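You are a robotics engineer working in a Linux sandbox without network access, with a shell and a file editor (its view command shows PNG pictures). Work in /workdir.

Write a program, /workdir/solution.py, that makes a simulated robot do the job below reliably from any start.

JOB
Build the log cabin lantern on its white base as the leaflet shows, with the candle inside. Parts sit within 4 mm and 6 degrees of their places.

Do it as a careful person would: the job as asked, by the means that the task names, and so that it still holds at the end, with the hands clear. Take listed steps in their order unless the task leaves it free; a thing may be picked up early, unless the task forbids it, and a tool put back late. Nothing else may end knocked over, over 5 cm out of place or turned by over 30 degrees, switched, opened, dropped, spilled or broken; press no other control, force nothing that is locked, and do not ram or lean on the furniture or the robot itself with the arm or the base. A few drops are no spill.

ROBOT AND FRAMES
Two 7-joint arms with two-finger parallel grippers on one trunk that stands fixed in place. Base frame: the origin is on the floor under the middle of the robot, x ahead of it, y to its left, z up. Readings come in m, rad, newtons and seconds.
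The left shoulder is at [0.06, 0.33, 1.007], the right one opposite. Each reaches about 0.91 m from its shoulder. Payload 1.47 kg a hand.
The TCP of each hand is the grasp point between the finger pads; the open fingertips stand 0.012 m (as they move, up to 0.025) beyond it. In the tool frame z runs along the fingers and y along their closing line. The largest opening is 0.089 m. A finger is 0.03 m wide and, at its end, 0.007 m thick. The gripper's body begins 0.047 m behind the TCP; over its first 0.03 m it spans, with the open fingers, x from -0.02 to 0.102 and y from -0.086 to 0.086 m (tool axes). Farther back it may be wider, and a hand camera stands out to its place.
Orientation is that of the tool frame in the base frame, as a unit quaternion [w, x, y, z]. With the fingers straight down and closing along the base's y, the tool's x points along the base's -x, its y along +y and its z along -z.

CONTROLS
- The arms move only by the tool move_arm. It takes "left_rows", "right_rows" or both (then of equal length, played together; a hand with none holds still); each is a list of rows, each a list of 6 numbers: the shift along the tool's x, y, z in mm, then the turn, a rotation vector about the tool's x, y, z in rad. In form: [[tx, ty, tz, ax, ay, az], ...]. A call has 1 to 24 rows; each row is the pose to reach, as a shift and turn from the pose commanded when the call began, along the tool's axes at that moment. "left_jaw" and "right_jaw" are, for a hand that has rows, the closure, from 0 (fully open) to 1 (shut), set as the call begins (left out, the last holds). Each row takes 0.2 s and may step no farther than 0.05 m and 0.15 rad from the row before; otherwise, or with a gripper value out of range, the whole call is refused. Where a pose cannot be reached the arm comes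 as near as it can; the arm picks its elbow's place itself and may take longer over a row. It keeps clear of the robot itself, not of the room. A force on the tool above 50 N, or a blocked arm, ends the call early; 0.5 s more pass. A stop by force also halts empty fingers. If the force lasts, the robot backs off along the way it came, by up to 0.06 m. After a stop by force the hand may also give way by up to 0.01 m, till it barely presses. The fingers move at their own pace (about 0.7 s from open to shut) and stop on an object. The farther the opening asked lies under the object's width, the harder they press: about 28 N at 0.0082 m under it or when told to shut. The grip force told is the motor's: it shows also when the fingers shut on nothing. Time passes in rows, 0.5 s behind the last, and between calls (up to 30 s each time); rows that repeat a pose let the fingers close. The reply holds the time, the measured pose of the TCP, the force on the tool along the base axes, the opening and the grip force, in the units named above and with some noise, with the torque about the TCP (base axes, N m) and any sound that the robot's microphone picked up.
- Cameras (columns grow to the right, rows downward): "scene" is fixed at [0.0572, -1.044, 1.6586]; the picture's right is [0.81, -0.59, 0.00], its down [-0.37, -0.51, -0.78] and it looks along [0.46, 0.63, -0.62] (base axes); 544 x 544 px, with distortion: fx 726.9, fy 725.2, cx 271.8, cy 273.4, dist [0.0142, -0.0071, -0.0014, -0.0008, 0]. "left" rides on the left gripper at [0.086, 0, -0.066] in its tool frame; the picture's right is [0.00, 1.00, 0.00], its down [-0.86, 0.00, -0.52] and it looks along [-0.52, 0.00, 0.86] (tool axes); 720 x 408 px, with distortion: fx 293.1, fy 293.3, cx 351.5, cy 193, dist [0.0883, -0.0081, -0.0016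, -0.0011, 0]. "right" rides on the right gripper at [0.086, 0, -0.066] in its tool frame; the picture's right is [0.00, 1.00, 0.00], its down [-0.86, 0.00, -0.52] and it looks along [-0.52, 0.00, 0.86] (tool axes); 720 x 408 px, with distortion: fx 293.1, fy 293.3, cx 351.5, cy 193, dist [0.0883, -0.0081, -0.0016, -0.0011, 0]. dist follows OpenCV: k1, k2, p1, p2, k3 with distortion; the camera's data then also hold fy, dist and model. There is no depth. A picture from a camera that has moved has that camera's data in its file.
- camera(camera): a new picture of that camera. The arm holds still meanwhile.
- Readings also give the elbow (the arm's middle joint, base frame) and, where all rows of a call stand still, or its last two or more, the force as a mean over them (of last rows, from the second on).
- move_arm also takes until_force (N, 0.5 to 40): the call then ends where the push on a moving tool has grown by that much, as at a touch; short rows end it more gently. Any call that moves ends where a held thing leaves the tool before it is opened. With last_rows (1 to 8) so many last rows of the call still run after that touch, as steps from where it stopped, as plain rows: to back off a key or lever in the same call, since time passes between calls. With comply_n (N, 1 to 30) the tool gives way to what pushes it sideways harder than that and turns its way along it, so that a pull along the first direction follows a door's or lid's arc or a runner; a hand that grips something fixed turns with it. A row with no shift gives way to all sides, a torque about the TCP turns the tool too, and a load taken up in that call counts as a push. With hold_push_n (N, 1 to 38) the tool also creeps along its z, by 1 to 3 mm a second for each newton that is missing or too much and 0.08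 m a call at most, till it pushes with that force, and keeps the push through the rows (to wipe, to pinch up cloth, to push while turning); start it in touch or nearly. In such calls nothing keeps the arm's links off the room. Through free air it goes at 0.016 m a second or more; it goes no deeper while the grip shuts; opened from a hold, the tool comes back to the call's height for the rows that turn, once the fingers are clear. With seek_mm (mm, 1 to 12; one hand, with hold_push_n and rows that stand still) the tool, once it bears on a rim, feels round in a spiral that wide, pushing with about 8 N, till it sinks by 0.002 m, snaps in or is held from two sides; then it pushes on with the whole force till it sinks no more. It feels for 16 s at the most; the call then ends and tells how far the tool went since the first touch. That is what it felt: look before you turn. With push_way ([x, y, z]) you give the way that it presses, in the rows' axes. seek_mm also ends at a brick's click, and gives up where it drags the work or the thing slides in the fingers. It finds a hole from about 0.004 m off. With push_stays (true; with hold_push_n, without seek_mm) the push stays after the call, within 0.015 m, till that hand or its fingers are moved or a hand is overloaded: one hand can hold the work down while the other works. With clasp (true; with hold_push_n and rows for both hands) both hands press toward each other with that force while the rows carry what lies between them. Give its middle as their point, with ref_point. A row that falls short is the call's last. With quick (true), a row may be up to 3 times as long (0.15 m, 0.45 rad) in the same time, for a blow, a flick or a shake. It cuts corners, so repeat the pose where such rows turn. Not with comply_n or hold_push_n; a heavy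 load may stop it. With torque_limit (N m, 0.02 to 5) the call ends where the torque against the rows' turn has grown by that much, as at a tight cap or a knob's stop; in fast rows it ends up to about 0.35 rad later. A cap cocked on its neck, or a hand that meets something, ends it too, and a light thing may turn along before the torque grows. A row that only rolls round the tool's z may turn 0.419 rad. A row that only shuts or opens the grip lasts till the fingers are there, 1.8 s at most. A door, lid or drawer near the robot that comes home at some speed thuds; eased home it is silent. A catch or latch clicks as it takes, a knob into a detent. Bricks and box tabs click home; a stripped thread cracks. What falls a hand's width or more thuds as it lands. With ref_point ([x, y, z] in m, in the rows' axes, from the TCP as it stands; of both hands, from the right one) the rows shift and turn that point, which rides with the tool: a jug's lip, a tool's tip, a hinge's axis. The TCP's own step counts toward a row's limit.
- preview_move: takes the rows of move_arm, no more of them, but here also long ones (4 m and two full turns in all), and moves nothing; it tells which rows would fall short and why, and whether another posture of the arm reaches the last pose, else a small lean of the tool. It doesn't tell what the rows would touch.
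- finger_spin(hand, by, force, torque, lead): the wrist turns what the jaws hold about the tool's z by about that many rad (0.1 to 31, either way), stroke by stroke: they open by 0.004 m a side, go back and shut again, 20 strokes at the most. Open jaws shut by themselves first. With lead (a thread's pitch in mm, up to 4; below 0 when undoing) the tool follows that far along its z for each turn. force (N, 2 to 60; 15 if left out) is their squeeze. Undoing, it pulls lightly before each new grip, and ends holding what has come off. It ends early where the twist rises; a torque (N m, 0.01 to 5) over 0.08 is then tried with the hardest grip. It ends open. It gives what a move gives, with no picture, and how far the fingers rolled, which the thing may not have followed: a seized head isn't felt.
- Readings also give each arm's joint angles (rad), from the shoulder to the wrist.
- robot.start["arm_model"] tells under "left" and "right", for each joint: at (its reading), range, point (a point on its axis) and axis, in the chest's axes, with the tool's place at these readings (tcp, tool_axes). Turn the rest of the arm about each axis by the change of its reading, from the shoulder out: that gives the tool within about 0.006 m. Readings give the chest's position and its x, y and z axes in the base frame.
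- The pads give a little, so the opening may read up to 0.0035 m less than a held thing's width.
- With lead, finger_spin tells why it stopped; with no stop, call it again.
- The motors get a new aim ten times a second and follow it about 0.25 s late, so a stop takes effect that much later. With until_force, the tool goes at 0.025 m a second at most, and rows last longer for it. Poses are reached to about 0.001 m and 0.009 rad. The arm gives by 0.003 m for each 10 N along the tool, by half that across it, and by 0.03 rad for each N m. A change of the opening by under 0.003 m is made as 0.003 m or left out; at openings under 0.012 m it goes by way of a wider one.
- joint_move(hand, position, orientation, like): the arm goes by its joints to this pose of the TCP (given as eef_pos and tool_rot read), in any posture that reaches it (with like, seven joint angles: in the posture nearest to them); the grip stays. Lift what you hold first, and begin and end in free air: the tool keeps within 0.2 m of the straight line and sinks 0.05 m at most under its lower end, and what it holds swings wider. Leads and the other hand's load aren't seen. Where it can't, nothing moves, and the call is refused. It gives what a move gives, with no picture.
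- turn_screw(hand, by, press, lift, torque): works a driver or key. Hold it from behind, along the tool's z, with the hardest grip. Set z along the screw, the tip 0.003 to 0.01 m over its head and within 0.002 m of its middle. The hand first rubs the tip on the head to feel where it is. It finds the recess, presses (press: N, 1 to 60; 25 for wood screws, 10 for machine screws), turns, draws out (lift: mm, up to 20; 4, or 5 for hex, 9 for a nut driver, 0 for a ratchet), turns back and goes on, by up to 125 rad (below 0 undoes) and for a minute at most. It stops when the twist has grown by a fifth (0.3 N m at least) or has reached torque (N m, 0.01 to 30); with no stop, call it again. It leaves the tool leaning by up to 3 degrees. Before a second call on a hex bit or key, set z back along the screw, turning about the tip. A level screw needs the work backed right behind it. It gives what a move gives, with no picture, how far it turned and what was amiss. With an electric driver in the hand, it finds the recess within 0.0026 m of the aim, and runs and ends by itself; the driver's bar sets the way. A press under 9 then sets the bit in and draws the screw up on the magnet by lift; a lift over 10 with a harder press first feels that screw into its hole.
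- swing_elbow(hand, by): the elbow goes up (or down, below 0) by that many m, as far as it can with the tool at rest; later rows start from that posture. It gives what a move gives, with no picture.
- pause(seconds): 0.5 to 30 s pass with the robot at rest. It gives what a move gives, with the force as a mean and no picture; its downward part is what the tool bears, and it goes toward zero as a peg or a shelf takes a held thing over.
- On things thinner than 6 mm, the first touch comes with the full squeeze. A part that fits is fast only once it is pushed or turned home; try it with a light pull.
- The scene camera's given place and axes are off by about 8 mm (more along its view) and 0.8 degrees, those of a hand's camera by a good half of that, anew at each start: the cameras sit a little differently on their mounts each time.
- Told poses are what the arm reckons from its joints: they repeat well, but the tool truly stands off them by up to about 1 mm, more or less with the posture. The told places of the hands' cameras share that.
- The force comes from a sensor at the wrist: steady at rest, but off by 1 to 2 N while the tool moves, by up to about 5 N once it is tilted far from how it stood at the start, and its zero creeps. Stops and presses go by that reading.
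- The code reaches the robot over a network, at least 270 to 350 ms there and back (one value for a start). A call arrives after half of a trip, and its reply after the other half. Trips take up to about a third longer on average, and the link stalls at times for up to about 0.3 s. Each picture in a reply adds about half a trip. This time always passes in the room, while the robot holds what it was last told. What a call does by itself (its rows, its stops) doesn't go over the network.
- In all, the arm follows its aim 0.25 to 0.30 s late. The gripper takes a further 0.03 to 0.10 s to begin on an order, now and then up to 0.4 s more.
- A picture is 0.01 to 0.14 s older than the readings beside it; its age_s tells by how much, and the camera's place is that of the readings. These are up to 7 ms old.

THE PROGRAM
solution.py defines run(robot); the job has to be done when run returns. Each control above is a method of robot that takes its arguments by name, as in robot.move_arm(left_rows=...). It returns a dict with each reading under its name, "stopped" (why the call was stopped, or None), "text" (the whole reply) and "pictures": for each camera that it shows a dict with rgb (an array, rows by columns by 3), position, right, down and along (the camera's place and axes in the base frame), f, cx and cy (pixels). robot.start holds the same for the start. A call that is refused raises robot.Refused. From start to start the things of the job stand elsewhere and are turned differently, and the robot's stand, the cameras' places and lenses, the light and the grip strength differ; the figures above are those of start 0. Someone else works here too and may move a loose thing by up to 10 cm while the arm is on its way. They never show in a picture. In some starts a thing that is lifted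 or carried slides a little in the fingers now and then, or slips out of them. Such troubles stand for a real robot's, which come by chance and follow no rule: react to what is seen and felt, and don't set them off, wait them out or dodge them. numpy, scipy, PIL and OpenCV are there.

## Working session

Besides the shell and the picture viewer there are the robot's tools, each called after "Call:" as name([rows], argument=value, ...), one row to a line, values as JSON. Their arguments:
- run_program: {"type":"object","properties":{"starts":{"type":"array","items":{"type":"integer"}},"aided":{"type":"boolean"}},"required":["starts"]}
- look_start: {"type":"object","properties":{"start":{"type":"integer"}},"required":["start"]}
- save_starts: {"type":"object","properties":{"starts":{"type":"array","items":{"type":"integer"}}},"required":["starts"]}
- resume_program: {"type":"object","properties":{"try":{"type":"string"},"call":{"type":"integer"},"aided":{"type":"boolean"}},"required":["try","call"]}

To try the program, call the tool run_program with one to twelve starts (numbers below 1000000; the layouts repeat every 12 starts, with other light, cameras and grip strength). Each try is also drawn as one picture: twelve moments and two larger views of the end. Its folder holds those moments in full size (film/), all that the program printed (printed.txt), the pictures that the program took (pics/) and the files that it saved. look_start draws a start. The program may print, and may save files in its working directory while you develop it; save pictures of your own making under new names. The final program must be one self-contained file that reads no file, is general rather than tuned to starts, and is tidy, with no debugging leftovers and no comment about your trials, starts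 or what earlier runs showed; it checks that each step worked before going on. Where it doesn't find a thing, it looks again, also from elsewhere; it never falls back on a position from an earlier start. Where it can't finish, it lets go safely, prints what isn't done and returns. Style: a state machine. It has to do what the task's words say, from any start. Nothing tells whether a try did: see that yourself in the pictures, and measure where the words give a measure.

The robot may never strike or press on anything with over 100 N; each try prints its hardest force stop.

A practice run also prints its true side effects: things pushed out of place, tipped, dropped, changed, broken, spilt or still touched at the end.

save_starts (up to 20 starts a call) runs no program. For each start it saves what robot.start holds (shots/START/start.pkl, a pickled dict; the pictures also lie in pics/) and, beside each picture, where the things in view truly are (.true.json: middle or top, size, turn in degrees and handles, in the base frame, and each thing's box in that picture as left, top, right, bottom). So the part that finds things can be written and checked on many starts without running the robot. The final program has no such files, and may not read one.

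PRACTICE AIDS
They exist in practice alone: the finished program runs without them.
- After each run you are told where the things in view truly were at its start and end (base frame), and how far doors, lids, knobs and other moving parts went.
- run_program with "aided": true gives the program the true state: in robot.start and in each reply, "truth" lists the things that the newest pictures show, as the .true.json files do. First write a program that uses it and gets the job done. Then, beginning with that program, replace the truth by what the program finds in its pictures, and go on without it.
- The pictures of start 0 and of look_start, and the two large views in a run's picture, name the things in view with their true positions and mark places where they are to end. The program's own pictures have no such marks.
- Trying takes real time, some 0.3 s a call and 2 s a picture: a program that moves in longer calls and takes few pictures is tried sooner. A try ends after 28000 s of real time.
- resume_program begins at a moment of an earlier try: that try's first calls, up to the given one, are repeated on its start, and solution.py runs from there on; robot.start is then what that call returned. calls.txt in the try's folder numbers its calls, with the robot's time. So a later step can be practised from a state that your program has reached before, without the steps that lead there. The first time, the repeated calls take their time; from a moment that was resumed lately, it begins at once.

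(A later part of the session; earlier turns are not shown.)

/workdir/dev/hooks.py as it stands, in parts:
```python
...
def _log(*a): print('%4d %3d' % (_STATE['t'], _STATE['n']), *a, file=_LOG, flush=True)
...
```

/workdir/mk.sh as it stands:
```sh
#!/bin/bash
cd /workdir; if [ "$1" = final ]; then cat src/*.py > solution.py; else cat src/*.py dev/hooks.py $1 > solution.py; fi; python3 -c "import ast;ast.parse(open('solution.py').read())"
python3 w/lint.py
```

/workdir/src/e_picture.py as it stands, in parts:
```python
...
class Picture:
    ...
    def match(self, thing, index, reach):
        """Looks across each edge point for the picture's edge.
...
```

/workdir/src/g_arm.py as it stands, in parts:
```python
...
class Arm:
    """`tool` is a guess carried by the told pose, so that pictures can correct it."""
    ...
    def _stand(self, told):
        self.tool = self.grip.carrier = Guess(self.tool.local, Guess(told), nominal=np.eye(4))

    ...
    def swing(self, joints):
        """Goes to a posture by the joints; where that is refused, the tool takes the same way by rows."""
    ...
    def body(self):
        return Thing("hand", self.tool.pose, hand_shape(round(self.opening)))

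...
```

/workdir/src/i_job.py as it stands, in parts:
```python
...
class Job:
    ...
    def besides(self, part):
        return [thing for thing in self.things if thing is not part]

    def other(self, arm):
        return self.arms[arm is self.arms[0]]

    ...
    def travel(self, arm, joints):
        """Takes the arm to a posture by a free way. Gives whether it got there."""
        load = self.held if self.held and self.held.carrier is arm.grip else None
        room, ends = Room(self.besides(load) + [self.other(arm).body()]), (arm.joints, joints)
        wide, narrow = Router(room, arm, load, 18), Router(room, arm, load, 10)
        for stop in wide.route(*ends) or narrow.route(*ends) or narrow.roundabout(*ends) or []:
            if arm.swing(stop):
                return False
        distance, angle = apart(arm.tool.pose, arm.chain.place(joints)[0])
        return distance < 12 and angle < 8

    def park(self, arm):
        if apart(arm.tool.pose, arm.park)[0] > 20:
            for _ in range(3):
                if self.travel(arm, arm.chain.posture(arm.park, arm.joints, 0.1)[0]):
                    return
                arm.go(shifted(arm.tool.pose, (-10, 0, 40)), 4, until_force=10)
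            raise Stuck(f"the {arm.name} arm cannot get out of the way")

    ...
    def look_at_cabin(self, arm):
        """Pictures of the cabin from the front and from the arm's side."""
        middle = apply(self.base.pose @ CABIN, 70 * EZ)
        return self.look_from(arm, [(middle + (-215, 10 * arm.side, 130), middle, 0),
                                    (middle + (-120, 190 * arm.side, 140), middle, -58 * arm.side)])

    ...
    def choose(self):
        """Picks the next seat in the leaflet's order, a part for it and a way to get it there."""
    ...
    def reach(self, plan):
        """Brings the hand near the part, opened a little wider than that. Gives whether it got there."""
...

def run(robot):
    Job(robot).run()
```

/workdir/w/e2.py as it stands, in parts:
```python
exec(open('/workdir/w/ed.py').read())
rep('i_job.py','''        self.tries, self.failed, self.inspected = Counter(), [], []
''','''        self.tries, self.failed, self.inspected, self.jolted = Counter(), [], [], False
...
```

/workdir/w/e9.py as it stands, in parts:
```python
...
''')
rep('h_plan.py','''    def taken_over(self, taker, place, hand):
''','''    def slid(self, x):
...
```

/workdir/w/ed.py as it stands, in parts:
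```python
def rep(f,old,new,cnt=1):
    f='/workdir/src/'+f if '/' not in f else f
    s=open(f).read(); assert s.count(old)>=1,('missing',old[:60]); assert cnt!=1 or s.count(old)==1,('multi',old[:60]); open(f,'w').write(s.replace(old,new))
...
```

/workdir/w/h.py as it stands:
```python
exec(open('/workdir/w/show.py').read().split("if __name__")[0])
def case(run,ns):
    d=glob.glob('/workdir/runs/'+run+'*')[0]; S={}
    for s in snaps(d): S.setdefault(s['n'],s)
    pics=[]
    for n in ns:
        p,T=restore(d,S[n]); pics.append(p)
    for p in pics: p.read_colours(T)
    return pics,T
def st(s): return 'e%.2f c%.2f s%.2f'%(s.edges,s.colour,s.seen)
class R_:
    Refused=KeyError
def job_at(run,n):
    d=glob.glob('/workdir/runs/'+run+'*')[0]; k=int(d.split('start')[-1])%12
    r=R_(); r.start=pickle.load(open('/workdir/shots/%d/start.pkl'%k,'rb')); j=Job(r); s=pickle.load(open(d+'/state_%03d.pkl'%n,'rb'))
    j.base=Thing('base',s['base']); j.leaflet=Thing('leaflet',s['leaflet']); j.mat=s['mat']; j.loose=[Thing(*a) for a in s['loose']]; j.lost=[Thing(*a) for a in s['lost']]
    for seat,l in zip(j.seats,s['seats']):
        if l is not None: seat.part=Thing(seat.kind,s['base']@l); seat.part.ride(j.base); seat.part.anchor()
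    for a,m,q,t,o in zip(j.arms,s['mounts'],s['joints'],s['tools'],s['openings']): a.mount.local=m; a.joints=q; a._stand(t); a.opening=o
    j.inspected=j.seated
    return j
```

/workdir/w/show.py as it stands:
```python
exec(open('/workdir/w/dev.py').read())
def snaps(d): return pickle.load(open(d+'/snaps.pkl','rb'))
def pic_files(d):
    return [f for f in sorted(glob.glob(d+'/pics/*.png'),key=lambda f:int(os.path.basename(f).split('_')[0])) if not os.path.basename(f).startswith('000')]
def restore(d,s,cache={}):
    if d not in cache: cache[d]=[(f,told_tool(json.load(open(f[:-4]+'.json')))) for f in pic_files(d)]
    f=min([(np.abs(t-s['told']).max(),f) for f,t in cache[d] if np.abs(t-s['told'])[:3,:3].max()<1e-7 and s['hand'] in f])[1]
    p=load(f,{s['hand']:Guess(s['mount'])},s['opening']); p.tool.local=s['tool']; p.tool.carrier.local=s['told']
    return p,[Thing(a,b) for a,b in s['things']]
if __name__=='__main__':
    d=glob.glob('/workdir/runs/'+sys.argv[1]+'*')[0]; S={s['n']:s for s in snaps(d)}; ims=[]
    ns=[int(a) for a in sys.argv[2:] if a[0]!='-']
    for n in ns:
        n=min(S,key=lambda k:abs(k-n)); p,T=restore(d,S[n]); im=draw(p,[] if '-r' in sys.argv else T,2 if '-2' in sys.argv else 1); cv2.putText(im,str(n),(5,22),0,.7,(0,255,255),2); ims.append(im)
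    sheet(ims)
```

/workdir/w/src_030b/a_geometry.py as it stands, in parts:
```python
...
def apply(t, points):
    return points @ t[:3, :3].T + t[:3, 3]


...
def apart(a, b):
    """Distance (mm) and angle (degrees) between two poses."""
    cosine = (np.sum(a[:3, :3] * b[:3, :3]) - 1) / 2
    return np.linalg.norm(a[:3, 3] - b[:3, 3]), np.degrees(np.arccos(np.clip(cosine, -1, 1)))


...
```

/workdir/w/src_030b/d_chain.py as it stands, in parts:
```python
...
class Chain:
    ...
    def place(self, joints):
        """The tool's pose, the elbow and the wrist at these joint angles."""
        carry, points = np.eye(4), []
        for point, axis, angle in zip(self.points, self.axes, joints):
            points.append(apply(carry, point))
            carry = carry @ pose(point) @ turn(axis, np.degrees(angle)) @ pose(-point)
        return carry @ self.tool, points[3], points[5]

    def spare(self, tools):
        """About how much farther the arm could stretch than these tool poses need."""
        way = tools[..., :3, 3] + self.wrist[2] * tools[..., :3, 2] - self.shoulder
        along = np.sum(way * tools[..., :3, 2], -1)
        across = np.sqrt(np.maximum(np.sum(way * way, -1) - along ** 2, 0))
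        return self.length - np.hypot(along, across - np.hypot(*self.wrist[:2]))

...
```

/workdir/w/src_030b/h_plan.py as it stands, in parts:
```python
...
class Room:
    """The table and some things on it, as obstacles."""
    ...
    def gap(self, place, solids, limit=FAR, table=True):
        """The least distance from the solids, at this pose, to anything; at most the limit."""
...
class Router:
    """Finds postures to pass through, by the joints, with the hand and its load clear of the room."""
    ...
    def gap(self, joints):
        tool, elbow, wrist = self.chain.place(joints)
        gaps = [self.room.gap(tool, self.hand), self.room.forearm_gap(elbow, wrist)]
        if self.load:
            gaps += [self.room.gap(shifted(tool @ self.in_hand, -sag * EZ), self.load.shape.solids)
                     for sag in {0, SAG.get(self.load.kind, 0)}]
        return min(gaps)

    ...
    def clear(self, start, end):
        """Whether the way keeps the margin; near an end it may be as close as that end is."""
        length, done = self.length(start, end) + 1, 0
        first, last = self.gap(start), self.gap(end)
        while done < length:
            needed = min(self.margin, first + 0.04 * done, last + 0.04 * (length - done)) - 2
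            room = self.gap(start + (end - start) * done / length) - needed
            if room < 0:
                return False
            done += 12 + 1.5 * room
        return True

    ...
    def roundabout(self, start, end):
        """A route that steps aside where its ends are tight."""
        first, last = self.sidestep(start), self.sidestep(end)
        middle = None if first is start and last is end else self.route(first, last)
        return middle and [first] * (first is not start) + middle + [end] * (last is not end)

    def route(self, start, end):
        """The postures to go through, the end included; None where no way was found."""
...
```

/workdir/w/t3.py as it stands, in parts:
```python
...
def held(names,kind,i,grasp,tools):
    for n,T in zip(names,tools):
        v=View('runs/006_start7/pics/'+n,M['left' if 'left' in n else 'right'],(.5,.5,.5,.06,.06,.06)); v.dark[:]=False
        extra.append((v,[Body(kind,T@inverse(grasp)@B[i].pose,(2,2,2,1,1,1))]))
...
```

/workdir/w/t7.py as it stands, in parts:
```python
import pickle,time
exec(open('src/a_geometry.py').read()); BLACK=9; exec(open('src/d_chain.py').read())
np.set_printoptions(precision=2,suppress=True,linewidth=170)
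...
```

Call:
run_program(starts=[0])

```text
start 0: the program ran to its end; ended at 211 s after 74 calls; force stops 0; side effects: none; picture: runs/035_start0/film.png
truly, at the start (base frame, m): cabin base middle [0.71, -0.048, 0.755], turned -88.0 degrees; battery candle middle [0.553, 0.07, 0.758], turned -73.0 degrees; long dark log middle [0.65, 0.216, 0.751], turned -95.0 degrees; long dark log middle [0.792, 0.249, 0.751], turned -91.0 degrees; short log middle [0.579, -0.231, 0.751], turned -1.0 degrees; short log middle [0.583, -0.29, 0.751], turned -2.0 degrees; long pale log middle [0.534, 0.221, 0.751], turned -83.0 degrees; long pale log middle [0.702, 0.228, 0.751], turned -89.0 degrees; short log middle [0.594, -0.353, 0.751], turned 10.0 degrees; short log middle [0.584, -0.41, 0.751], turned -1.0 degrees; long pale log middle [0.589, 0.235, 0.751], turned -90.0 degrees; long pale log middle [0.747, 0.216, 0.751], turned -89.0 degrees; gable middle [0.643, 0.364, 0.773], turned 3.0 degrees; gable middle [0.766, -0.523, 0.773], turned 20.0 degrees; ridge beam middle [0.918, -0.34, 0.76], turned -83.0 degrees; roof board middle [0.542, -0.084, 0.751], turned -88.0 degrees
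truly, at the end (base frame, m): cabin base middle [0.71, -0.048, 0.755], turned -88.0 degrees; battery candle middle [0.553, 0.07, 0.758], turned -73.0 degrees; long dark log middle [0.65, 0.216, 0.751], turned -95.0 degrees; long dark log middle [0.792, 0.249, 0.751], turned -91.0 degrees; short log middle [0.579, -0.231, 0.751], turned -1.0 degrees; short log middle [0.583, -0.29, 0.751], turned -2.0 degrees; long pale log middle [0.534, 0.221, 0.751], turned -83.0 degrees; long pale log middle [0.702, 0.228, 0.751], turned -89.0 degrees; short log middle [0.594, -0.353, 0.751], turned 10.0 degrees; short log middle [0.584, -0.41, 0.751], turned -1.0 degrees; long pale log middle [0.589, 0.235, 0.751], turned -90.0 degrees; long pale log middle [0.747, 0.216, 0.751], turned -89.0 degrees; gable middle [0.643, 0.364, 0.773], turned 3.0 degrees; gable middle [0.766, -0.523, 0.773], turned 20.0 degrees; ridge beam middle [0.918, -0.34, 0.76], turned -83.0 degrees; roof board middle [0.542, -0.084, 0.751], turned -88.0 degrees
.3 -0.3 -0.4  2.2 -1.2] None 
dev 108 sink  39 max 2.41 norm 3.72 t 3.8 miss 0.05 [ 1.7  0.  -0.7  0.5  0.3 -2.   2.4] None 
dev 164 sink 150 max 3.41 norm 4.52 t 4.8 miss 0.02 [-1.  -0.6  1.3 -0.6 -3.4  0.1  2.3] None 
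dev  35 sink  22 max 1.58 norm 2.36 t 2.7 miss 0.08 [ 1.4  0.3 -1.6  0.5 -0.5 -0.4 -0.7] None 
dev 224 sink 168 max 4.09 norm 5.62 t 5.9 miss 0.03 [-1.2 -0.2  0.5 -0.2  3.2  1.6 -4.1] None 
dev  81 sink  46 max 1.45 norm 2.07 t 2.6 miss 0.09 [ 0.7  0.7 -0.1  0.2  0.7 -1.4  0.8] None 
dev 107 sink  89 max 4.52 norm 6.14 t 6.0 miss 0.07 [ 0.3 -1.   0.1 -0.2 -4.   0.5  4.5] None 
dev  69 sink  55 max 2.89 norm 3.80 t 4.3 miss 0.02 [-0.   0.6 -0.3  0.2  2.9 -0.5 -2.3] None 
dev  75 sink  75 max 3.06 norm 3.43 t 4.5 miss 0.02 [-0.6 -0.5  0.2 -0.1  0.4  1.2 -3.1] None 
dev  39 sink  18 max 1.46 norm 2.08 t 2.5 miss 0.05 [ 0.6  0.4 -0.2  0.2  0.6 -1.1  1.5] None 
dev 164 sink 158 max 3.25 norm 5.00 t 4.7 miss 0.03 [-1.2 -0.6  1.6 -0.7 -3.3  0.3  3.1] None 
dev  38 sink  30 max 1.32 norm 1.88 t 2.5 miss 0.03 [ 1.1  0.2 -1.3  0.4 -0.5 -0.1  0.3] None 
dev 247 sink 178 max 3.83 norm 5.68 t 6.3 miss 0.06 [-2.   0.1  1.2 -0.1  3.3  1.1 -3.8] None 
dev  95 sink  59 max 2.10 norm 3.16 t 3.4 miss 0.02 [ 1.6  0.  -1.1 -0.1 -0.8 -1.   2.1] None 
dev  97 sink  76 max 2.39 norm 3.51 t 3.7 miss 0.02 [-1.8  0.   1.4 -0.1  0.6  0.9 -2.4] None 
dev  13 sink   7 max 2.43 norm 3.76 t 3.6 miss 0.11 [-1.8 -0.3  2.4  0.3 -0.5 -1.3  1.7] None 
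dev 109 sink 107 max 3.19 norm 4.66 t 4.4 miss 0.07 [ 2.8  0.2 -3.2 -0.1  0.7  1.  -1.5] None 
dev   9 sink   8 max 1.51 norm 2.38 t 2.6 miss 0.12 [ 1.5  0.1 -1.3  0.5  0.5 -0.5  0.9] None 
dev  84 sink  75 max 4.30 norm 5.25 t 5.8 miss 0.11 [ 0.3 -0.2 -0.  -0.2 -4.3 -0.5  2.9] None 
dev  62 sink   2 max 3.82 norm 5.06 t 5.3 miss 0.02 [-0.7  0.   0.6 -0.3  3.1  0.4 -3.8] None 
dev 166 sink 158 max 3.45 norm 6.09 t 5.3 miss 0.03 [-2.8  0.1  3.   0.1 -2.9 -0.2  3.4] None 
dev  59 sink  44 max 3.34 norm 3.92 t 5.0 miss 0.27 [-0.5  1.1  0.5 -0.   1.5  0.3 -3.3] None 
dev 194 sink 179 max 4.43 norm 5.27 t 6.0 miss 0.04 [ 0.7 -0.4 -0.   0.4 -2.4  1.3  4.4] None 
dev  67 sink  58 max 2.61 norm 3.09 t 4.0 miss 0.00 [-0.6  0.3  0.1 -0.1  0.2 -1.5 -2.6] None 
dev 155 sink 127 max 3.54 norm 4.33 t 5.0 miss 0.02 [ 0.1 -0.4 -0.5 -0.2  3.5  0.6 -2.3] None 
dev  46 sink  20 max 1.22 norm 1.52 t 2.4 miss 0.05 [-0.2  0.6  0.4  0.1 -1.2 -0.4 -0.2] None 
dev 143 sink 132 max 4.83 norm 5.62 t 6.4 miss 0.04 [ 0.5 -0.7  0.1  0.3 -2.7  0.6  4.8] None
```

```bash
cd /workdir; export OMP_NUM_THREADS=1; ls runs/030_start103/film; cat > w/t75.py <<'EOF'
exec(open('/workdir/w/h.py').read())
j=job_at('030_start103',291); arm=j.arms[1]; ch=arm.chain
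def stray(a,b):
    pts=np.array([ch.place(q)[0][:3,3] for q in np.linspace(a,b,25)]); c=np.linspace(pts[0],pts[-1],60)
    return np.linalg.norm(pts[:,None]-c,axis=2).min(1).max(), c[:,2].min()-pts[:,2].min()
j.choose(); arm.opening=16.3
room=Room(j.things+[j.other(arm).body()]); way=Router(room,arm,None,18).route(arm.joints,j.plan.pick.empty_joints)
for a,b in zip([arm.joints]+way,way):
    print(stray(a,b),a,b,ch.place(b)[0][:3,3])
    if np.abs(a-b).max()>1:
        for q in np.linspace(a,b,11): print('   ',ch.place(q)[0][:3,3],ch.place(q)[0][:3,2],round(Router(room,arm).gap(q)))
EOF
python3 w/t75.py
```

```text
00_0s.png
01_66s.png
02_120s.png
03_172s.png
04_274s.png
05_383s.png
06_591s.png
07_812s.png
08_1003s.png
09_1175s.png
10_1447s.png
11_1659s.png
(0.7423023857010983, 0.0) [-0.32  0.59  0.25  2.11  1.92  1.25 -2.77] [-0.41  0.48  0.36  2.14  1.9   1.19 -2.7 ] [ 636.62 -176.32  924.83]
(146.34725141615587, 94.95916684469398) [-0.41  0.48  0.36  2.14  1.9   1.19 -2.7 ] [-0.49  0.79  0.68  1.57 -1.32  0.47  1.1 ] [ 792.77 -298.84  884.73]
    [ 636.62 -176.32  924.83] [ 0.53  0.85 -0.02] 40
    [ 606.8  -157.6   891.75] [ 0.32  0.93 -0.19] 40
    [ 584.19 -159.29  858.08] [ 0.13  0.92 -0.38] 26
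    [ 574.32 -177.09  827.76] [-0.01  0.82 -0.57] 40
    [ 579.96 -205.1   804.62] [-0.08  0.67 -0.74] 23
    [ 600.87 -236.85  791.68] [-0.07  0.49 -0.87] 20
    [ 634.21 -266.38  790.71] [ 0.    0.3  -0.95] 21
    [ 675.31 -289.09  801.82] [ 0.14  0.14 -0.98] 24
    [ 718.71 -302.22  823.43] [ 0.3   0.01 -0.95] 37
    [ 759.2  -305.07  852.43] [ 0.48 -0.07 -0.88] 40
    [ 792.77 -298.84  884.73] [ 0.64 -0.09 -0.77] 40
(10.991091417447915, 0.0) [-0.49  0.79  0.68  1.57 -1.32  0.47  1.1 ] [-0.32  1.17  0.67  1.08 -1.3   0.55  0.92] [ 872.71 -295.04  824.77]
```

```bash
cd /workdir; export OMP_NUM_THREADS=1; cat > w/e3.py <<'EOF'
exec(open('/workdir/w/ed.py').read())
rep('d_chain.py','''    def spare(self, tools):
''','''    def legs(self, start, end):
        """Postures along the straight way between two, the end included. Between them the tool neither
        sinks nor strays so far that joint_move would take a way of its own."""
        points = np.array([self.place(joints)[0][:3, 3] for joints in np.linspace(start, end, 13)])
        line, middle = np.linspace(points[0], points[-1], 13), (start + end) / 2
        if np.linalg.norm(points - line, axis=1).max() < 130 and line[:, 2].min() - points[:, 2].min() < 30:
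            return [end]
        return self.legs(start, middle) + self.legs(middle, end)

    def spare(self, tools):
''')
rep('i_job.py','''            if arm.swing(stop):
                return False
''','''            if any(arm.swing(posture) for posture in arm.chain.legs(arm.joints, stop)):
                return False
''')
rep('h_plan.py','''        """Whether the way keeps the margin; near an end it may be as close as that end is."""
        length, done = self.length(start, end) + 1, 0
        first, last = self.gap(start), self.gap(end)
        while done < length:
            needed = min(self.margin, first + 0.04 * done, last + 0.04 * (length - done)) - 2
''','''        """Whether the way keeps the margin, which is wider for a long one.
        Near an end it may be as close as that end is."""
        length, done = self.length(start, end) + 1, 0
        first, last, margin = self.gap(start), self.gap(end), self.margin * np.clip(length / 1000, 1, 2)
        while done < length:
            needed = min(margin, first + 0.04 * done, last + 0.04 * (length - done)) - 2
''')
rep('/workdir/dev/hooks.py','''def run(robot):
''','''_sw = Arm.swing; _tr = Job.travel
def _tr2(self, arm, joints):
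    load = self.held if self.held and self.held.carrier is arm.grip else None
    _STATE['router'] = Router(Room(self.besides(load) + [self.other(arm).body()]), arm, load, 18); return _tr(self, arm, joints)
Job.travel = _tr2
def _sw2(self, joints):
    a = self.joints; r = _sw(self, joints); b = self.joints
    if not r and np.abs(joints - a).max() > .5 and 'router' in _STATE:
        pts = np.array([(0, 0, 20.), (86, 0, -66), (0, 60, -60), (0, -60, -60)]); A, B = np.linspace(a, joints, 13), np.linspace(a, b, 13); R = _STATE['router']
        dev = max(np.linalg.norm(apply(self.chain.place(p)[0], pts) - apply(self.chain.place(q)[0], pts), axis=1).max() for p, q in zip(A, B))
        g = [R.gap(q) for q in B]
        _log('  swing len %.0f miss %.2f dev %.0f gap %.0f ends %.0f %.0f' % (R.length(a, joints), np.abs(b - joints).max(), dev, min(g[1:-1]), g[0], g[-1]))
    return r
Arm.swing = _sw2
def run(robot):
''')
EOF
python3 w/e3.py; ./mk.sh; python3 w/t75.py; cat > w/t76.py <<'EOF'
exec(open('/workdir/w/h.py').read())
N=Counter(); T0=time.process_time()
for run in sys.argv[1:]:
  for f in sorted(glob.glob('/workdir/runs/'+run+'/state_*.pkl')):
    n=int(f[-7:-4]); j=job_at(run,n)
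    def travel(arm,joints):
        room=Room(j.things+[j.other(arm).body()]); ends=(arm.joints,joints)
        way=Router(room,arm,None,18).route(*ends)
        if not way: N['narrow']+=1; way=Router(room,arm,None,10).route(*ends) or Router(room,arm,None,10).roundabout(*ends)
        N['routes']+=1
        if not way: N['none']+=1; return False
        for a,b in zip([arm.joints]+way,way):
            N['legs']+=1; N['calls']+=len(arm.chain.legs(a,b))
        arm.joints=joints; arm._stand(arm.chain.place(joints)[0]); return True
    j.travel=travel
    for a in j.arms: a.set_opening=lambda o,a=a:setattr(a,'opening',o); a.look=lambda o:type('P',(),{'read_colours':lambda s,t:0})()
    if j.lost: continue
    keep=[(a.joints,a.tool.pose,a.opening) for a in j.arms]
    if j.choose().__name__=='approach': j.park(j.other(j.plan.arm)); j.reach(j.plan)
    for a,(q,t,o) in zip(j.arms,keep): a.joints=q; a._stand(t); a.opening=o
    a=max(j.arms,key=lambda a:apart(a.tool.pose,a.park)[0]); j.look_at_cabin(a)
print(N,time.process_time()-T0)
EOF
python3 w/t76.py 030_start103 030_start101
```

```text
defined twice []
unused []
long [] lines 2398
(26.817759891448066, 0.0) [-0.32  0.59  0.25  2.11  1.92  1.25 -2.77] [-0.51  0.39  0.76  1.77  1.48  0.13 -1.7 ] [ 754.69 -235.84 1051.39]
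    [ 636.47 -176.07  877.93] [ 0.53  0.85 -0.02] 25
    [ 645.89 -172.56  881.08] [ 0.52  0.85 -0.09] 26
    [ 656.43 -171.74  886.46] [ 0.52  0.84 -0.16] 26
    [ 668.08 -173.48  894.48] [ 0.52  0.82 -0.23] 27
    [ 680.71 -177.58  905.53] [ 0.54  0.79 -0.29] 37
    [ 694.07 -183.79  920.01] [ 0.57  0.75 -0.34] 40
    [ 707.75 -191.82  938.22] [ 0.6   0.7  -0.39] 40
    [ 721.28 -201.37  960.4 ] [ 0.64  0.64 -0.42] 40
    [ 734.05 -212.11  986.69] [ 0.69  0.58 -0.44] 40
    [ 745.42 -223.71 1017.07] [ 0.74  0.51 -0.44] 40
    [ 754.69 -235.84 1051.39] [ 0.8   0.43 -0.43] 40
(57.54862149918857, 0.0) [-0.51  0.39  0.76  1.77  1.48  0.13 -1.7 ] [-0.32  1.17  0.67  1.08 -1.3   0.55  0.92] [ 872.71 -295.04  824.77]
    [ 754.69 -235.84 1051.39] [ 0.8   0.43 -0.43] 40
    [ 775.8  -226.87 1052.54] [ 0.76  0.48 -0.44] 40
    [ 793.06 -218.55 1046.9 ] [ 0.72  0.51 -0.47] 40
    [ 807.07 -212.3  1034.14] [ 0.68  0.52 -0.52] 40
    [ 818.62 -209.42 1014.47] [ 0.65  0.5  -0.58] 40
    [ 828.51 -211.    988.66] [ 0.62  0.46 -0.64] 40
    [ 837.46 -217.76  958.03] [ 0.6   0.39 -0.7 ] 40
    [ 846.06 -230.04  924.31] [ 0.59  0.29 -0.75] 40
    [ 854.69 -247.63  889.5 ] [ 0.59  0.17 -0.79] 40
    [ 863.56 -269.75  855.67] [ 0.61  0.04 -0.79] 40
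    [ 872.71 -295.04  824.77] [ 0.64 -0.09 -0.77] 12
Counter({'calls': 769, 'legs': 588, 'routes': 246}) 134.853709141
```

```bash
cd /workdir; sed -i 's/max() < 130 and line\[:, 2\].min() - points\[:, 2\].min() < 30/max() < 160 and line[:, 2].min() - points[:, 2].min() < 35/' src/d_chain.py; grep -n "< 160" src/d_chain.py; ./mk.sh
```

```text
74:        if np.linalg.norm(points - line, axis=1).max() < 160 and line[:, 2].min() - points[:, 2].min() < 35:
defined twice []
unused []
long [] lines 2398
```

Call:
run_program(starts=[107,103,108,109,110,111])

```text
start 107: the program ran to its end; ended at 9 s after 5 calls; force stops 0; side effects: none; picture: runs/036_start107/film.png
truly, at the start (base frame, m): cabin base middle [0.712, -0.053, 0.755], turned -89.0 degrees; battery candle middle [0.563, 0.076, 0.758], turned -105.0 degrees; long dark log middle [0.648, 0.263, 0.751], turned -94.0 degrees; long dark log middle [0.828, 0.234, 0.751], turned -75.0 degrees; short log middle [0.6, -0.234, 0.751], turned 1.0 degrees; short log middle [0.586, -0.288, 0.751], turned 10.0 degrees; long pale log middle [0.531, 0.224, 0.751], turned -82.0 degrees; long pale log middle [0.707, 0.24, 0.751], turned -87.0 degrees; short log middle [0.604, -0.348, 0.751], turned 4.0 degrees; short log middle [0.58, -0.398, 0.751], turned 5.0 degrees; long pale log middle [0.6, 0.239, 0.751], turned -90.0 degrees; long pale log middle [0.751, 0.235, 0.751], turned -90.0 degrees; gable middle [0.63, 0.399, 0.773], turned -6.0 degrees; gable middle [0.749, -0.506, 0.773], turned -16.0 degrees; ridge beam middle [0.854, -0.337, 0.76], turned -88.0 degrees; roof board middle [0.544, -0.078, 0.751], turned -88.0 degrees
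truly, at the end (base frame, m): cabin base middle [0.712, -0.053, 0.755], turned -89.0 degrees; battery candle middle [0.563, 0.076, 0.758], turned -105.0 degrees; long dark log middle [0.648, 0.263, 0.751], turned -94.0 degrees; long dark log middle [0.828, 0.234, 0.751], turned -75.0 degrees; short log middle [0.6, -0.234, 0.751], turned 1.0 degrees; short log middle [0.586, -0.288, 0.751], turned 10.0 degrees; long pale log middle [0.531, 0.224, 0.751], turned -82.0 degrees; long pale log middle [0.707, 0.24, 0.751], turned -87.0 degrees; short log middle [0.604, -0.348, 0.751], turned 4.0 degrees; short log middle [0.58, -0.398, 0.751], turned 5.0 degrees; long pale log middle [0.6, 0.239, 0.751], turned -90.0 degrees; long pale log middle [0.751, 0.235, 0.751], turned -90.0 degrees; gable middle [0.63, 0.399, 0.773], turned -6.0 degrees; gable middle [0.749, -0.506, 0.773], turned -16.0 degrees; ridge beam middle [0.854, -0.337, 0.76], turned -88.0 degrees; roof board middle [0.544, -0.078, 0.751], turned -88.0 degrees

    _STATE['pics'] = _lf(self, arm, views)
                     ~~~^^^^^^^^^^^^^^^^^^
  File "solution.py", line 1856, in look_from
    pictures.append(arm.look(self.other(arm)))
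                    ~~~~~~~~^^^^^^^^^^^^^^^^^
  File "solution.py", line 2443, in _look2
    p = _look(self, other); p.n = _STATE['n']; p.hand = self.name; p.opening = self.opening; return p
  File "solution.py", line 1331, in look
    self._stand(pose(1000 * np.array(reply[f"{self.name}_eef_pos"]), u @ v @ CAMERA[:3, :3].T))
                                     ~~~~~^^^^^^^^^^^^^^^^^^^^^^^^
KeyError: 'left_eef_pos'

start 103: the program ran to its end; ended at 13 s after 6 calls; force stops 0; side effects: none; picture: runs/036_start103/film.png
truly, at the start (base frame, m): cabin base middle [0.721, -0.065, 0.755], turned -91.0 degrees; battery candle middle [0.575, 0.059, 0.758], turned -71.0 degrees; long dark log middle [0.654, 0.218, 0.751], turned -92.0 degrees; long dark log middle [0.819, 0.198, 0.751], turned -104.0 degrees; short log middle [0.572, -0.244, 0.751], turned -4.0 degrees; short log middle [0.6, -0.295, 0.751], turned 0.0 degrees; long pale log middle [0.545, 0.224, 0.751], turned -90.0 degrees; long pale log middle [0.698, 0.235, 0.751], turned -90.0 degrees; short log middle [0.594, -0.35, 0.751], turned 5.0 degrees; short log middle [0.596, -0.416, 0.751], turned 2.0 degrees; long pale log middle [0.593, 0.234, 0.751], turned -93.0 degrees; long pale log middle [0.75, 0.241, 0.751], turned -85.0 degrees; gable middle [0.601, 0.397, 0.773], turned -5.0 degrees; gable middle [0.759, -0.495, 0.773], turned -5.0 degrees; ridge beam middle [0.877, -0.295, 0.76], turned -69.0 degrees; roof board middle [0.553, -0.09, 0.751], turned -94.0 degrees
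truly, at the end (base frame, m): cabin base middle [0.721, -0.065, 0.755], turned -91.0 degrees; battery candle middle [0.575, 0.059, 0.758], turned -71.0 degrees; long dark log middle [0.654, 0.218, 0.751], turned -92.0 degrees; long dark log middle [0.819, 0.198, 0.751], turned -104.0 degrees; short log middle [0.572, -0.244, 0.751], turned -4.0 degrees; short log middle [0.6, -0.295, 0.751], turned 0.0 degrees; long pale log middle [0.545, 0.224, 0.751], turned -90.0 degrees; long pale log middle [0.698, 0.235, 0.751], turned -90.0 degrees; short log middle [0.594, -0.35, 0.751], turned 5.0 degrees; short log middle [0.596, -0.416, 0.751], turned 2.0 degrees; long pale log middle [0.593, 0.234, 0.751], turned -93.0 degrees; long pale log middle [0.75, 0.241, 0.751], turned -85.0 degrees; gable middle [0.601, 0.397, 0.773], turned -5.0 degrees; gable middle [0.759, -0.495, 0.773], turned -5.0 degrees; ridge beam middle [0.877, -0.295, 0.76], turned -69.0 degrees; roof board middle [0.553, -0.09, 0.751], turned -94.0 degrees

    _STATE['pics'] = _lf(self, arm, views)
                     ~~~^^^^^^^^^^^^^^^^^^
  File "solution.py", line 1856, in look_from
    pictures.append(arm.look(self.other(arm)))
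                    ~~~~~~~~^^^^^^^^^^^^^^^^^
  File "solution.py", line 2443, in _look2
    p = _look(self, other); p.n = _STATE['n']; p.hand = self.name; p.opening = self.opening; return p
  File "solution.py", line 1331, in look
    self._stand(pose(1000 * np.array(reply[f"{self.name}_eef_pos"]), u @ v @ CAMERA[:3, :3].T))
                                     ~~~~~^^^^^^^^^^^^^^^^^^^^^^^^
KeyError: 'left_eef_pos'

start 108: the program ran to its end; ended at 12 s after 5 calls; force stops 0; side effects: none; picture: runs/036_start108/film.png
truly, at the start (base frame, m): cabin base middle [0.71, -0.048, 0.755], turned -88.0 degrees; battery candle middle [0.553, 0.07, 0.758], turned -73.0 degrees; long dark log middle [0.65, 0.216, 0.751], turned -95.0 degrees; long dark log middle [0.792, 0.249, 0.751], turned -91.0 degrees; short log middle [0.579, -0.231, 0.751], turned -1.0 degrees; short log middle [0.583, -0.29, 0.751], turned -2.0 degrees; long pale log middle [0.534, 0.221, 0.751], turned -83.0 degrees; long pale log middle [0.702, 0.228, 0.751], turned -89.0 degrees; short log middle [0.594, -0.353, 0.751], turned 10.0 degrees; short log middle [0.584, -0.41, 0.751], turned -1.0 degrees; long pale log middle [0.589, 0.235, 0.751], turned -90.0 degrees; long pale log middle [0.747, 0.216, 0.751], turned -89.0 degrees; gable middle [0.643, 0.364, 0.773], turned 3.0 degrees; gable middle [0.766, -0.523, 0.773], turned 20.0 degrees; ridge beam middle [0.918, -0.34, 0.76], turned -83.0 degrees; roof board middle [0.542, -0.084, 0.751], turned -88.0 degrees
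truly, at the end (base frame, m): cabin base middle [0.71, -0.048, 0.755], turned -88.0 degrees; battery candle middle [0.553, 0.07, 0.758], turned -73.0 degrees; long dark log middle [0.65, 0.216, 0.751], turned -95.0 degrees; long dark log middle [0.792, 0.249, 0.751], turned -91.0 degrees; short log middle [0.579, -0.231, 0.751], turned -1.0 degrees; short log middle [0.583, -0.29, 0.751], turned -2.0 degrees; long pale log middle [0.534, 0.221, 0.751], turned -83.0 degrees; long pale log middle [0.702, 0.228, 0.751], turned -89.0 degrees; short log middle [0.594, -0.353, 0.751], turned 10.0 degrees; short log middle [0.584, -0.41, 0.751], turned -1.0 degrees; long pale log middle [0.589, 0.235, 0.751], turned -90.0 degrees; long pale log middle [0.747, 0.216, 0.751], turned -89.0 degrees; gable middle [0.643, 0.364, 0.773], turned 3.0 degrees; gable middle [0.766, -0.523, 0.773], turned 20.0 degrees; ridge beam middle [0.918, -0.34, 0.76], turned -83.0 degrees; roof board middle [0.542, -0.084, 0.751], turned -88.0 degrees

    _STATE['pics'] = _lf(self, arm, views)
                     ~~~^^^^^^^^^^^^^^^^^^
  File "solution.py", line 1856, in look_from
    pictures.append(arm.look(self.other(arm)))
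                    ~~~~~~~~^^^^^^^^^^^^^^^^^
  File "solution.py", line 2443, in _look2
    p = _look(self, other); p.n = _STATE['n']; p.hand = self.name; p.opening = self.opening; return p
  File "solution.py", line 1331, in look
    self._stand(pose(1000 * np.array(reply[f"{self.name}_eef_pos"]), u @ v @ CAMERA[:3, :3].T))
                                     ~~~~~^^^^^^^^^^^^^^^^^^^^^^^^
KeyError: 'left_eef_pos'

start 109: the program ran to its end; ended at 12 s after 5 calls; force stops 0; side effects: none; picture: runs/036_start109/film.png
truly, at the start (base frame, m): cabin base middle [0.712, -0.046, 0.755], turned -88.0 degrees; battery candle middle [0.528, 0.075, 0.758], turned -75.0 degrees; long dark log middle [0.637, 0.249, 0.751], turned -86.0 degrees; long dark log middle [0.81, 0.249, 0.751], turned -88.0 degrees; short log middle [0.592, -0.239, 0.751], turned -6.0 degrees; short log middle [0.579, -0.299, 0.751], turned 5.0 degrees; long pale log middle [0.539, 0.228, 0.751], turned -97.0 degrees; long pale log middle [0.697, 0.219, 0.751], turned -86.0 degrees; short log middle [0.589, -0.354, 0.751], turned 1.0 degrees; short log middle [0.595, -0.401, 0.751], turned -4.0 degrees; long pale log middle [0.589, 0.235, 0.751], turned -90.0 degrees; long pale log middle [0.75, 0.236, 0.751], turned -94.0 degrees; gable middle [0.642, 0.386, 0.773], turned 0.0 degrees; gable middle [0.803, -0.509, 0.773], turned -20.0 degrees; ridge beam middle [0.886, -0.344, 0.76], turned -106.0 degrees; roof board middle [0.548, -0.078, 0.751], turned -93.0 degrees
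truly, at the end (base frame, m): cabin base middle [0.712, -0.046, 0.755], turned -88.0 degrees; battery candle middle [0.528, 0.075, 0.758], turned -75.0 degrees; long dark log middle [0.637, 0.249, 0.751], turned -86.0 degrees; long dark log middle [0.81, 0.249, 0.751], turned -88.0 degrees; short log middle [0.592, -0.239, 0.751], turned -6.0 degrees; short log middle [0.579, -0.299, 0.751], turned 5.0 degrees; long pale log middle [0.539, 0.228, 0.751], turned -97.0 degrees; long pale log middle [0.697, 0.219, 0.751], turned -86.0 degrees; short log middle [0.589, -0.354, 0.751], turned 1.0 degrees; short log middle [0.595, -0.401, 0.751], turned -4.0 degrees; long pale log middle [0.589, 0.235, 0.751], turned -90.0 degrees; long pale log middle [0.75, 0.236, 0.751], turned -94.0 degrees; gable middle [0.642, 0.386, 0.773], turned 0.0 degrees; gable middle [0.803, -0.509, 0.773], turned -20.0 degrees; ridge beam middle [0.886, -0.344, 0.76], turned -106.0 degrees; roof board middle [0.548, -0.078, 0.751], turned -93.0 degrees

    _STATE['pics'] = _lf(self, arm, views)
                     ~~~^^^^^^^^^^^^^^^^^^
  File "solution.py", line 1856, in look_from
    pictures.append(arm.look(self.other(arm)))
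                    ~~~~~~~~^^^^^^^^^^^^^^^^^
  File "solution.py", line 2443, in _look2
    p = _look(self, other); p.n = _STATE['n']; p.hand = self.name; p.opening = self.opening; return p
  File "solution.py", line 1331, in look
    self._stand(pose(1000 * np.array(reply[f"{self.name}_eef_pos"]), u @ v @ CAMERA[:3, :3].T))
                                     ~~~~~^^^^^^^^^^^^^^^^^^^^^^^^
KeyError: 'left_eef_pos'

start 110: the program ran to its end; ended at 13 s after 6 calls; force stops 0; side effects: none; picture: runs/036_start110/film.png
truly, at the start (base frame, m): cabin base middle [0.726, -0.054, 0.755], turned -89.0 degrees; battery candle middle [0.583, 0.059, 0.758], turned -90.0 degrees; long dark log middle [0.639, 0.21, 0.751], turned -96.0 degrees; long dark log middle [0.807, 0.208, 0.751], turned -89.0 degrees; short log middle [0.582, -0.236, 0.751], turned 4.0 degrees; short log middle [0.579, -0.308, 0.751], turned -1.0 degrees; long pale log middle [0.522, 0.244, 0.751], turned -83.0 degrees; long pale log middle [0.709, 0.222, 0.751], turned -91.0 degrees; short log middle [0.6, -0.35, 0.751], turned 0.0 degrees; short log middle [0.593, -0.419, 0.751], turned 1.0 degrees; long pale log middle [0.586, 0.248, 0.751], turned -88.0 degrees; long pale log middle [0.755, 0.249, 0.751], turned -91.0 degrees; gable middle [0.629, 0.396, 0.773], turned -17.0 degrees; gable middle [0.746, -0.498, 0.773], turned -1.0 degrees; ridge beam middle [0.845, -0.361, 0.76], turned -112.0 degrees; roof board middle [0.553, -0.086, 0.751], turned -90.0 degrees
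truly, at the end (base frame, m): cabin base middle [0.726, -0.054, 0.755], turned -89.0 degrees; battery candle middle [0.583, 0.059, 0.758], turned -90.0 degrees; long dark log middle [0.639, 0.21, 0.751], turned -96.0 degrees; long dark log middle [0.807, 0.208, 0.751], turned -89.0 degrees; short log middle [0.582, -0.236, 0.751], turned 4.0 degrees; short log middle [0.579, -0.308, 0.751], turned -1.0 degrees; long pale log middle [0.522, 0.244, 0.751], turned -83.0 degrees; long pale log middle [0.709, 0.222, 0.751], turned -91.0 degrees; short log middle [0.6, -0.35, 0.751], turned 0.0 degrees; short log middle [0.593, -0.419, 0.751], turned 1.0 degrees; long pale log middle [0.586, 0.248, 0.751], turned -88.0 degrees; long pale log middle [0.755, 0.249, 0.751], turned -91.0 degrees; gable middle [0.629, 0.396, 0.773], turned -17.0 degrees; gable middle [0.746, -0.498, 0.773], turned -1.0 degrees; ridge beam middle [0.845, -0.361, 0.76], turned -112.0 degrees; roof board middle [0.553, -0.086, 0.751], turned -90.0 degrees

    _STATE['pics'] = _lf(self, arm, views)
                     ~~~^^^^^^^^^^^^^^^^^^
  File "solution.py", line 1856, in look_from
    pictures.append(arm.look(self.other(arm)))
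                    ~~~~~~~~^^^^^^^^^^^^^^^^^
  File "solution.py", line 2443, in _look2
    p = _look(self, other); p.n = _STATE['n']; p.hand = self.name; p.opening = self.opening; return p
  File "solution.py", line 1331, in look
    self._stand(pose(1000 * np.array(reply[f"{self.name}_eef_pos"]), u @ v @ CAMERA[:3, :3].T))
                                     ~~~~~^^^^^^^^^^^^^^^^^^^^^^^^
KeyError: 'left_eef_pos'

start 111: the program ran to its end; ended at 10 s after 5 calls; force stops 0; side effects: none; picture: runs/036_start111/film.png
truly, at the start (base frame, m): cabin base middle [0.712, -0.029, 0.755], turned -92.0 degrees; battery candle middle [0.564, 0.051, 0.758], turned -84.0 degrees; long dark log middle [0.643, 0.235, 0.751], turned -90.0 degrees; long dark log middle [0.807, 0.247, 0.751], turned -95.0 degrees; short log middle [0.6, -0.24, 0.751], turned 0.0 degrees; short log middle [0.591, -0.295, 0.751], turned -11.0 degrees; long pale log middle [0.547, 0.216, 0.751], turned -92.0 degrees; long pale log middle [0.7, 0.232, 0.751], turned -83.0 degrees; short log middle [0.582, -0.359, 0.751], turned -5.0 degrees; short log middle [0.597, -0.413, 0.751], turned -4.0 degrees; long pale log middle [0.589, 0.235, 0.751], turned -90.0 degrees; long pale log middle [0.751, 0.235, 0.751], turned -90.0 degrees; gable middle [0.585, 0.39, 0.773], turned 16.0 degrees; gable middle [0.858, -0.496, 0.773], turned -16.0 degrees; ridge beam middle [0.881, -0.338, 0.76], turned -81.0 degrees; roof board middle [0.556, -0.101, 0.751], turned -92.0 degrees
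truly, at the end (base frame, m): cabin base middle [0.712, -0.029, 0.755], turned -92.0 degrees; battery candle middle [0.564, 0.051, 0.758], turned -84.0 degrees; long dark log middle [0.643, 0.235, 0.751], turned -90.0 degrees; long dark log middle [0.807, 0.247, 0.751], turned -95.0 degrees; short log middle [0.6, -0.24, 0.751], turned 0.0 degrees; short log middle [0.591, -0.295, 0.751], turned -11.0 degrees; long pale log middle [0.547, 0.216, 0.751], turned -92.0 degrees; long pale log middle [0.7, 0.232, 0.751], turned -83.0 degrees; short log middle [0.582, -0.359, 0.751], turned -5.0 degrees; short log middle [0.597, -0.413, 0.751], turned -4.0 degrees; long pale log middle [0.589, 0.235, 0.751], turned -90.0 degrees; long pale log middle [0.751, 0.235, 0.751], turned -90.0 degrees; gable middle [0.585, 0.39, 0.773], turned 16.0 degrees; gable middle [0.858, -0.496, 0.773], turned -16.0 degrees; ridge beam middle [0.881, -0.338, 0.76], turned -81.0 degrees; roof board middle [0.556, -0.101, 0.751], turned -92.0 degrees

    _STATE['pics'] = _lf(self, arm, views)
                     ~~~^^^^^^^^^^^^^^^^^^
  File "solution.py", line 1856, in look_from
    pictures.append(arm.look(self.other(arm)))
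                    ~~~~~~~~^^^^^^^^^^^^^^^^^
  File "solution.py", line 2443, in _look2
    p = _look(self, other); p.n = _STATE['n']; p.hand = self.name; p.opening = self.opening; return p
  File "solution.py", line 1331, in look
    self._stand(pose(1000 * np.array(reply[f"{self.name}_eef_pos"]), u @ v @ CAMERA[:3, :3].T))
                                     ~~~~~^^^^^^^^^^^^^^^^^^^^^^^^
KeyError: 'left_eef_pos'
```

```bash
cd /workdir; export OMP_NUM_THREADS=1; cat > w/t77.py <<'EOF'
exec(open('/workdir/w/h.py').read())
for run in ('030_start107','030_start106'):
    d=glob.glob('/workdir/runs/'+run)[0]; last={}
    for l in open(d+'/log.txt'):
        m=re.match(r'\s*\d+\s+(\d+)\s+(move|join) (\w) \d+ \[(.*?)\]',l)
        if m: last[int(m[1])]=(m[3],np.array(m[4].split(),float))
    O={'l':[],'r':[]}
    for s in snaps(d):
        if s['n']-1 in last and last[s['n']-1][0]==s['hand'][0]: O[s['hand'][0]].append(s['told'][:3,:3].T@(s['told'][:3,3]-last[s['n']-1][1]))
    for h in O: print(run,h,len(O[h]),np.median(O[h],0),np.std(O[h],0),np.abs(O[h]-np.median(O[h],0)).max(0))
EOF
python3 w/t77.py
```

```text
030_start107 l 61 [-2.27  0.09  3.44] [0.55 0.45 0.33] [1.52 1.19 1.18]
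030_start107 r 78 [ 0.23 -0.05 -0.25] [0.38 0.36 0.31] [1.52 1.57 1.14]
030_start106 l 50 [ 1.28  0.56 -1.25] [0.56 0.36 0.56] [1.28 1.22 1.57]
030_start106 r 71 [ 0.16  0.03 -0.03] [0.28 0.25 0.26] [1.04 0.72 0.67]
```

```bash
cd /workdir; export OMP_NUM_THREADS=1; cat > w/t77.py <<'EOF'
exec(open('/workdir/w/h.py').read())
for run in ('030_start107','030_start106','030_start105'):
    d=glob.glob('/workdir/runs/'+run)[0]; last={}
    for l in open(d+'/log.txt'):
        m=re.match(r'\s*\d+\s+(\d+)\s+(move|join) (\w) (\d+) \[(.*?)\]',l)
        if m: last[int(m[1])]=(m[3],np.array(m[5].split(),float),m[2]+('1' if m[4]=='1' else ''))
    O={'l':[],'r':[]}
    for s in snaps(d):
        if s['n']-1 in last and last[s['n']-1][0]==s['hand'][0]: O[s['hand'][0]].append((s['told'][:3,:3],s['told'][:3,3]-last[s['n']-1][1],last[s['n']-1][2]))
    for h in O:
      for kind in ('join','move','move1'):
        o=[x for x in O[h] if x[2]==kind]
        if len(o)<4: continue
        v=np.array([R.T@e for R,e,_ in o])
        A=np.vstack([np.c_[R,np.eye(3)] for R,e,_ in o]); b=np.concatenate([e for R,e,_ in o]); x=np.linalg.lstsq(A,b,rcond=None)[0]
        print(run,h,kind,len(o),np.median(v,0),v.std(0),'|',x,np.std(A@x-b).round(2))
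    for h in('left','right'):
        j=json.load(open(d+'/pics/000_%s.json'%h)) if os.path.exists(d+'/pics/000_%s.json'%h) else None
    print(sorted(os.listdir(d+'/pics'))[:8])
EOF
python3 w/t77.py; cat runs/030_start106/pics/000_left.json; ls shots/106 shots/106/pics; cat shots/106/pics/*left.json
```

```text
030_start107 l join 31 [-2.    0.02  3.57] [0.61 0.49 0.36] | [-2.28 -0.08  4.38 -0.39  0.39  0.88] 0.39
030_start107 l move 25 [-2.5   0.21  3.3 ] [0.29 0.39 0.21] | [-2.43  0.02  4.52 -0.33  0.43  1.16] 0.2
030_start107 l move1 5 [-1.48 -0.39  3.83] [0.49 0.12 0.26] | [-2.4  -0.27  4.47 -0.54  0.15  0.96] 0.09
030_start107 r join 40 [ 0.24 -0.09 -0.26] [0.5  0.47 0.37] | [ 0.32 -0.1  -0.28 -0.07 -0.17 -0.22] 0.44
030_start107 r move 29 [ 0.24 -0.05 -0.23] [0.19 0.21 0.21] | [ 0.27 -0.06 -0.1  -0.08 -0.08  0.1 ] 0.2
030_start107 r move1 9 [ 0.15 -0.03 -0.33] [0.15 0.11 0.24] | [ 0.01  0.31  0.04 -0.46  0.29  0.1 ] 0.12
['000_left.json', '000_left.png', '000_right.json', '000_right.png', '000_scene.json', '000_scene.png', '004_left.json', '004_left.png']
030_start106 l join 29 [ 1.39  0.57 -1.25] [0.56 0.4  0.64] | [ 0.6   0.17 -0.41 -0.36 -0.37  1.16] 0.43
030_start106 l move 16 [ 0.92  0.37 -1.36] [0.49 0.26 0.38] | [ 0.29 -0.02 -0.32 -0.4  -0.52  1.24] 0.24
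030_start106 l move1 5 [ 1.64  0.58 -0.72] [0.45 0.08 0.36] | [ 0.82 -6.69  0.05 -0.76 -7.22  1.44] 0.09
030_start106 r join 35 [ 0.1   0.01 -0.17] [0.3  0.22 0.27] | [ 0.26 -0.11 -0.44  0.12 -0.07 -0.39] 0.24
030_start106 r move 28 [0.28 0.04 0.04] [0.24 0.27 0.19] | [ 0.4   0.05 -0.35  0.08 -0.03 -0.4 ] 0.23
030_start106 r move1 8 [ 0.15  0.17 -0.08] [0.17 0.22 0.29] | [ 1.19 -0.66 -1.01  0.73 -0.75 -1.17] 0.21
['000_left.json', '000_left.png', '000_right.json', '000_right.png', '000_scene.json', '000_scene.png', '004_left.json', '004_left.png']
030_start105 l join 29 [ 1.78 -0.01 -0.93] [0.49 0.7  0.83] | [ 0.38  0.12 -0.16  0.63 -0.64  1.55] 0.3
030_start105 l move 13 [ 1.22 -0.66 -1.4 ] [0.29 0.81 0.27] | [ 0.37 -0.05 -0.48  0.63 -0.65  1.23] 0.2
030_start105 l move1 5 [1.73 0.73 0.18] [0.04 0.23 0.38] | [ -0.27 -24.64  -2.     2.19 -25.24   3.93] 0.13
030_start105 r join 39 [-0.05  0.17  0.31] [0.39 0.41 0.32] | [ 0.11  0.03  0.06  0.13 -0.07 -0.33] 0.36
030_start105 r move 29 [-0.02  0.14  0.39] [0.29 0.21 0.34] | [-0.03 -0.03  0.36  0.15 -0.11  0.02] 0.27
030_start105 r move1 8 [-0.28  0.16  0.27] [0.18 0.09 0.16] | [-0.11  0.2   0.3  -0.14  0.08 -0.19] 0.12
['000_left.json', '000_left.png', '000_right.json', '000_right.png', '000_scene.json', '000_scene.png', '004_left.json', '004_left.png']
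{"position": [0.2862, 0.1194, 1.1483], "right": [0.0034, 1.0, 0.0015], "down": [0.8546, -0.0038, 0.5193], "along": [0.5194, -0.0005, -0.8546], "f": 293.1, "cx": 351.5, "cy": 193.0, "fy": 293.3, "dist": [0.0883, -0.0081, -0.0016, -0.0011, 0], "model": "radial", "age_s": 0.107}shots/106:
pics
start.pkl

shots/106/pics:
000_left.json
000_left.png
000_left.true.json
000_right.json
000_right.png
000_right.true.json
000_scene.json
000_scene.png
000_scene.true.json
{"position": [0.2862, 0.1194, 1.1483], "right": [0.0034, 1.0, 0.0015], "down": [0.8546, -0.0038, 0.5193], "along": [0.5194, -0.0005, -0.8546], "f": 293.1, "cx": 351.5, "cy": 193.0, "fy": 293.3, "dist": [0.0883, -0.0081, -0.0016, -0.0011, 0], "model": "radial", "age_s": 0.107}
```

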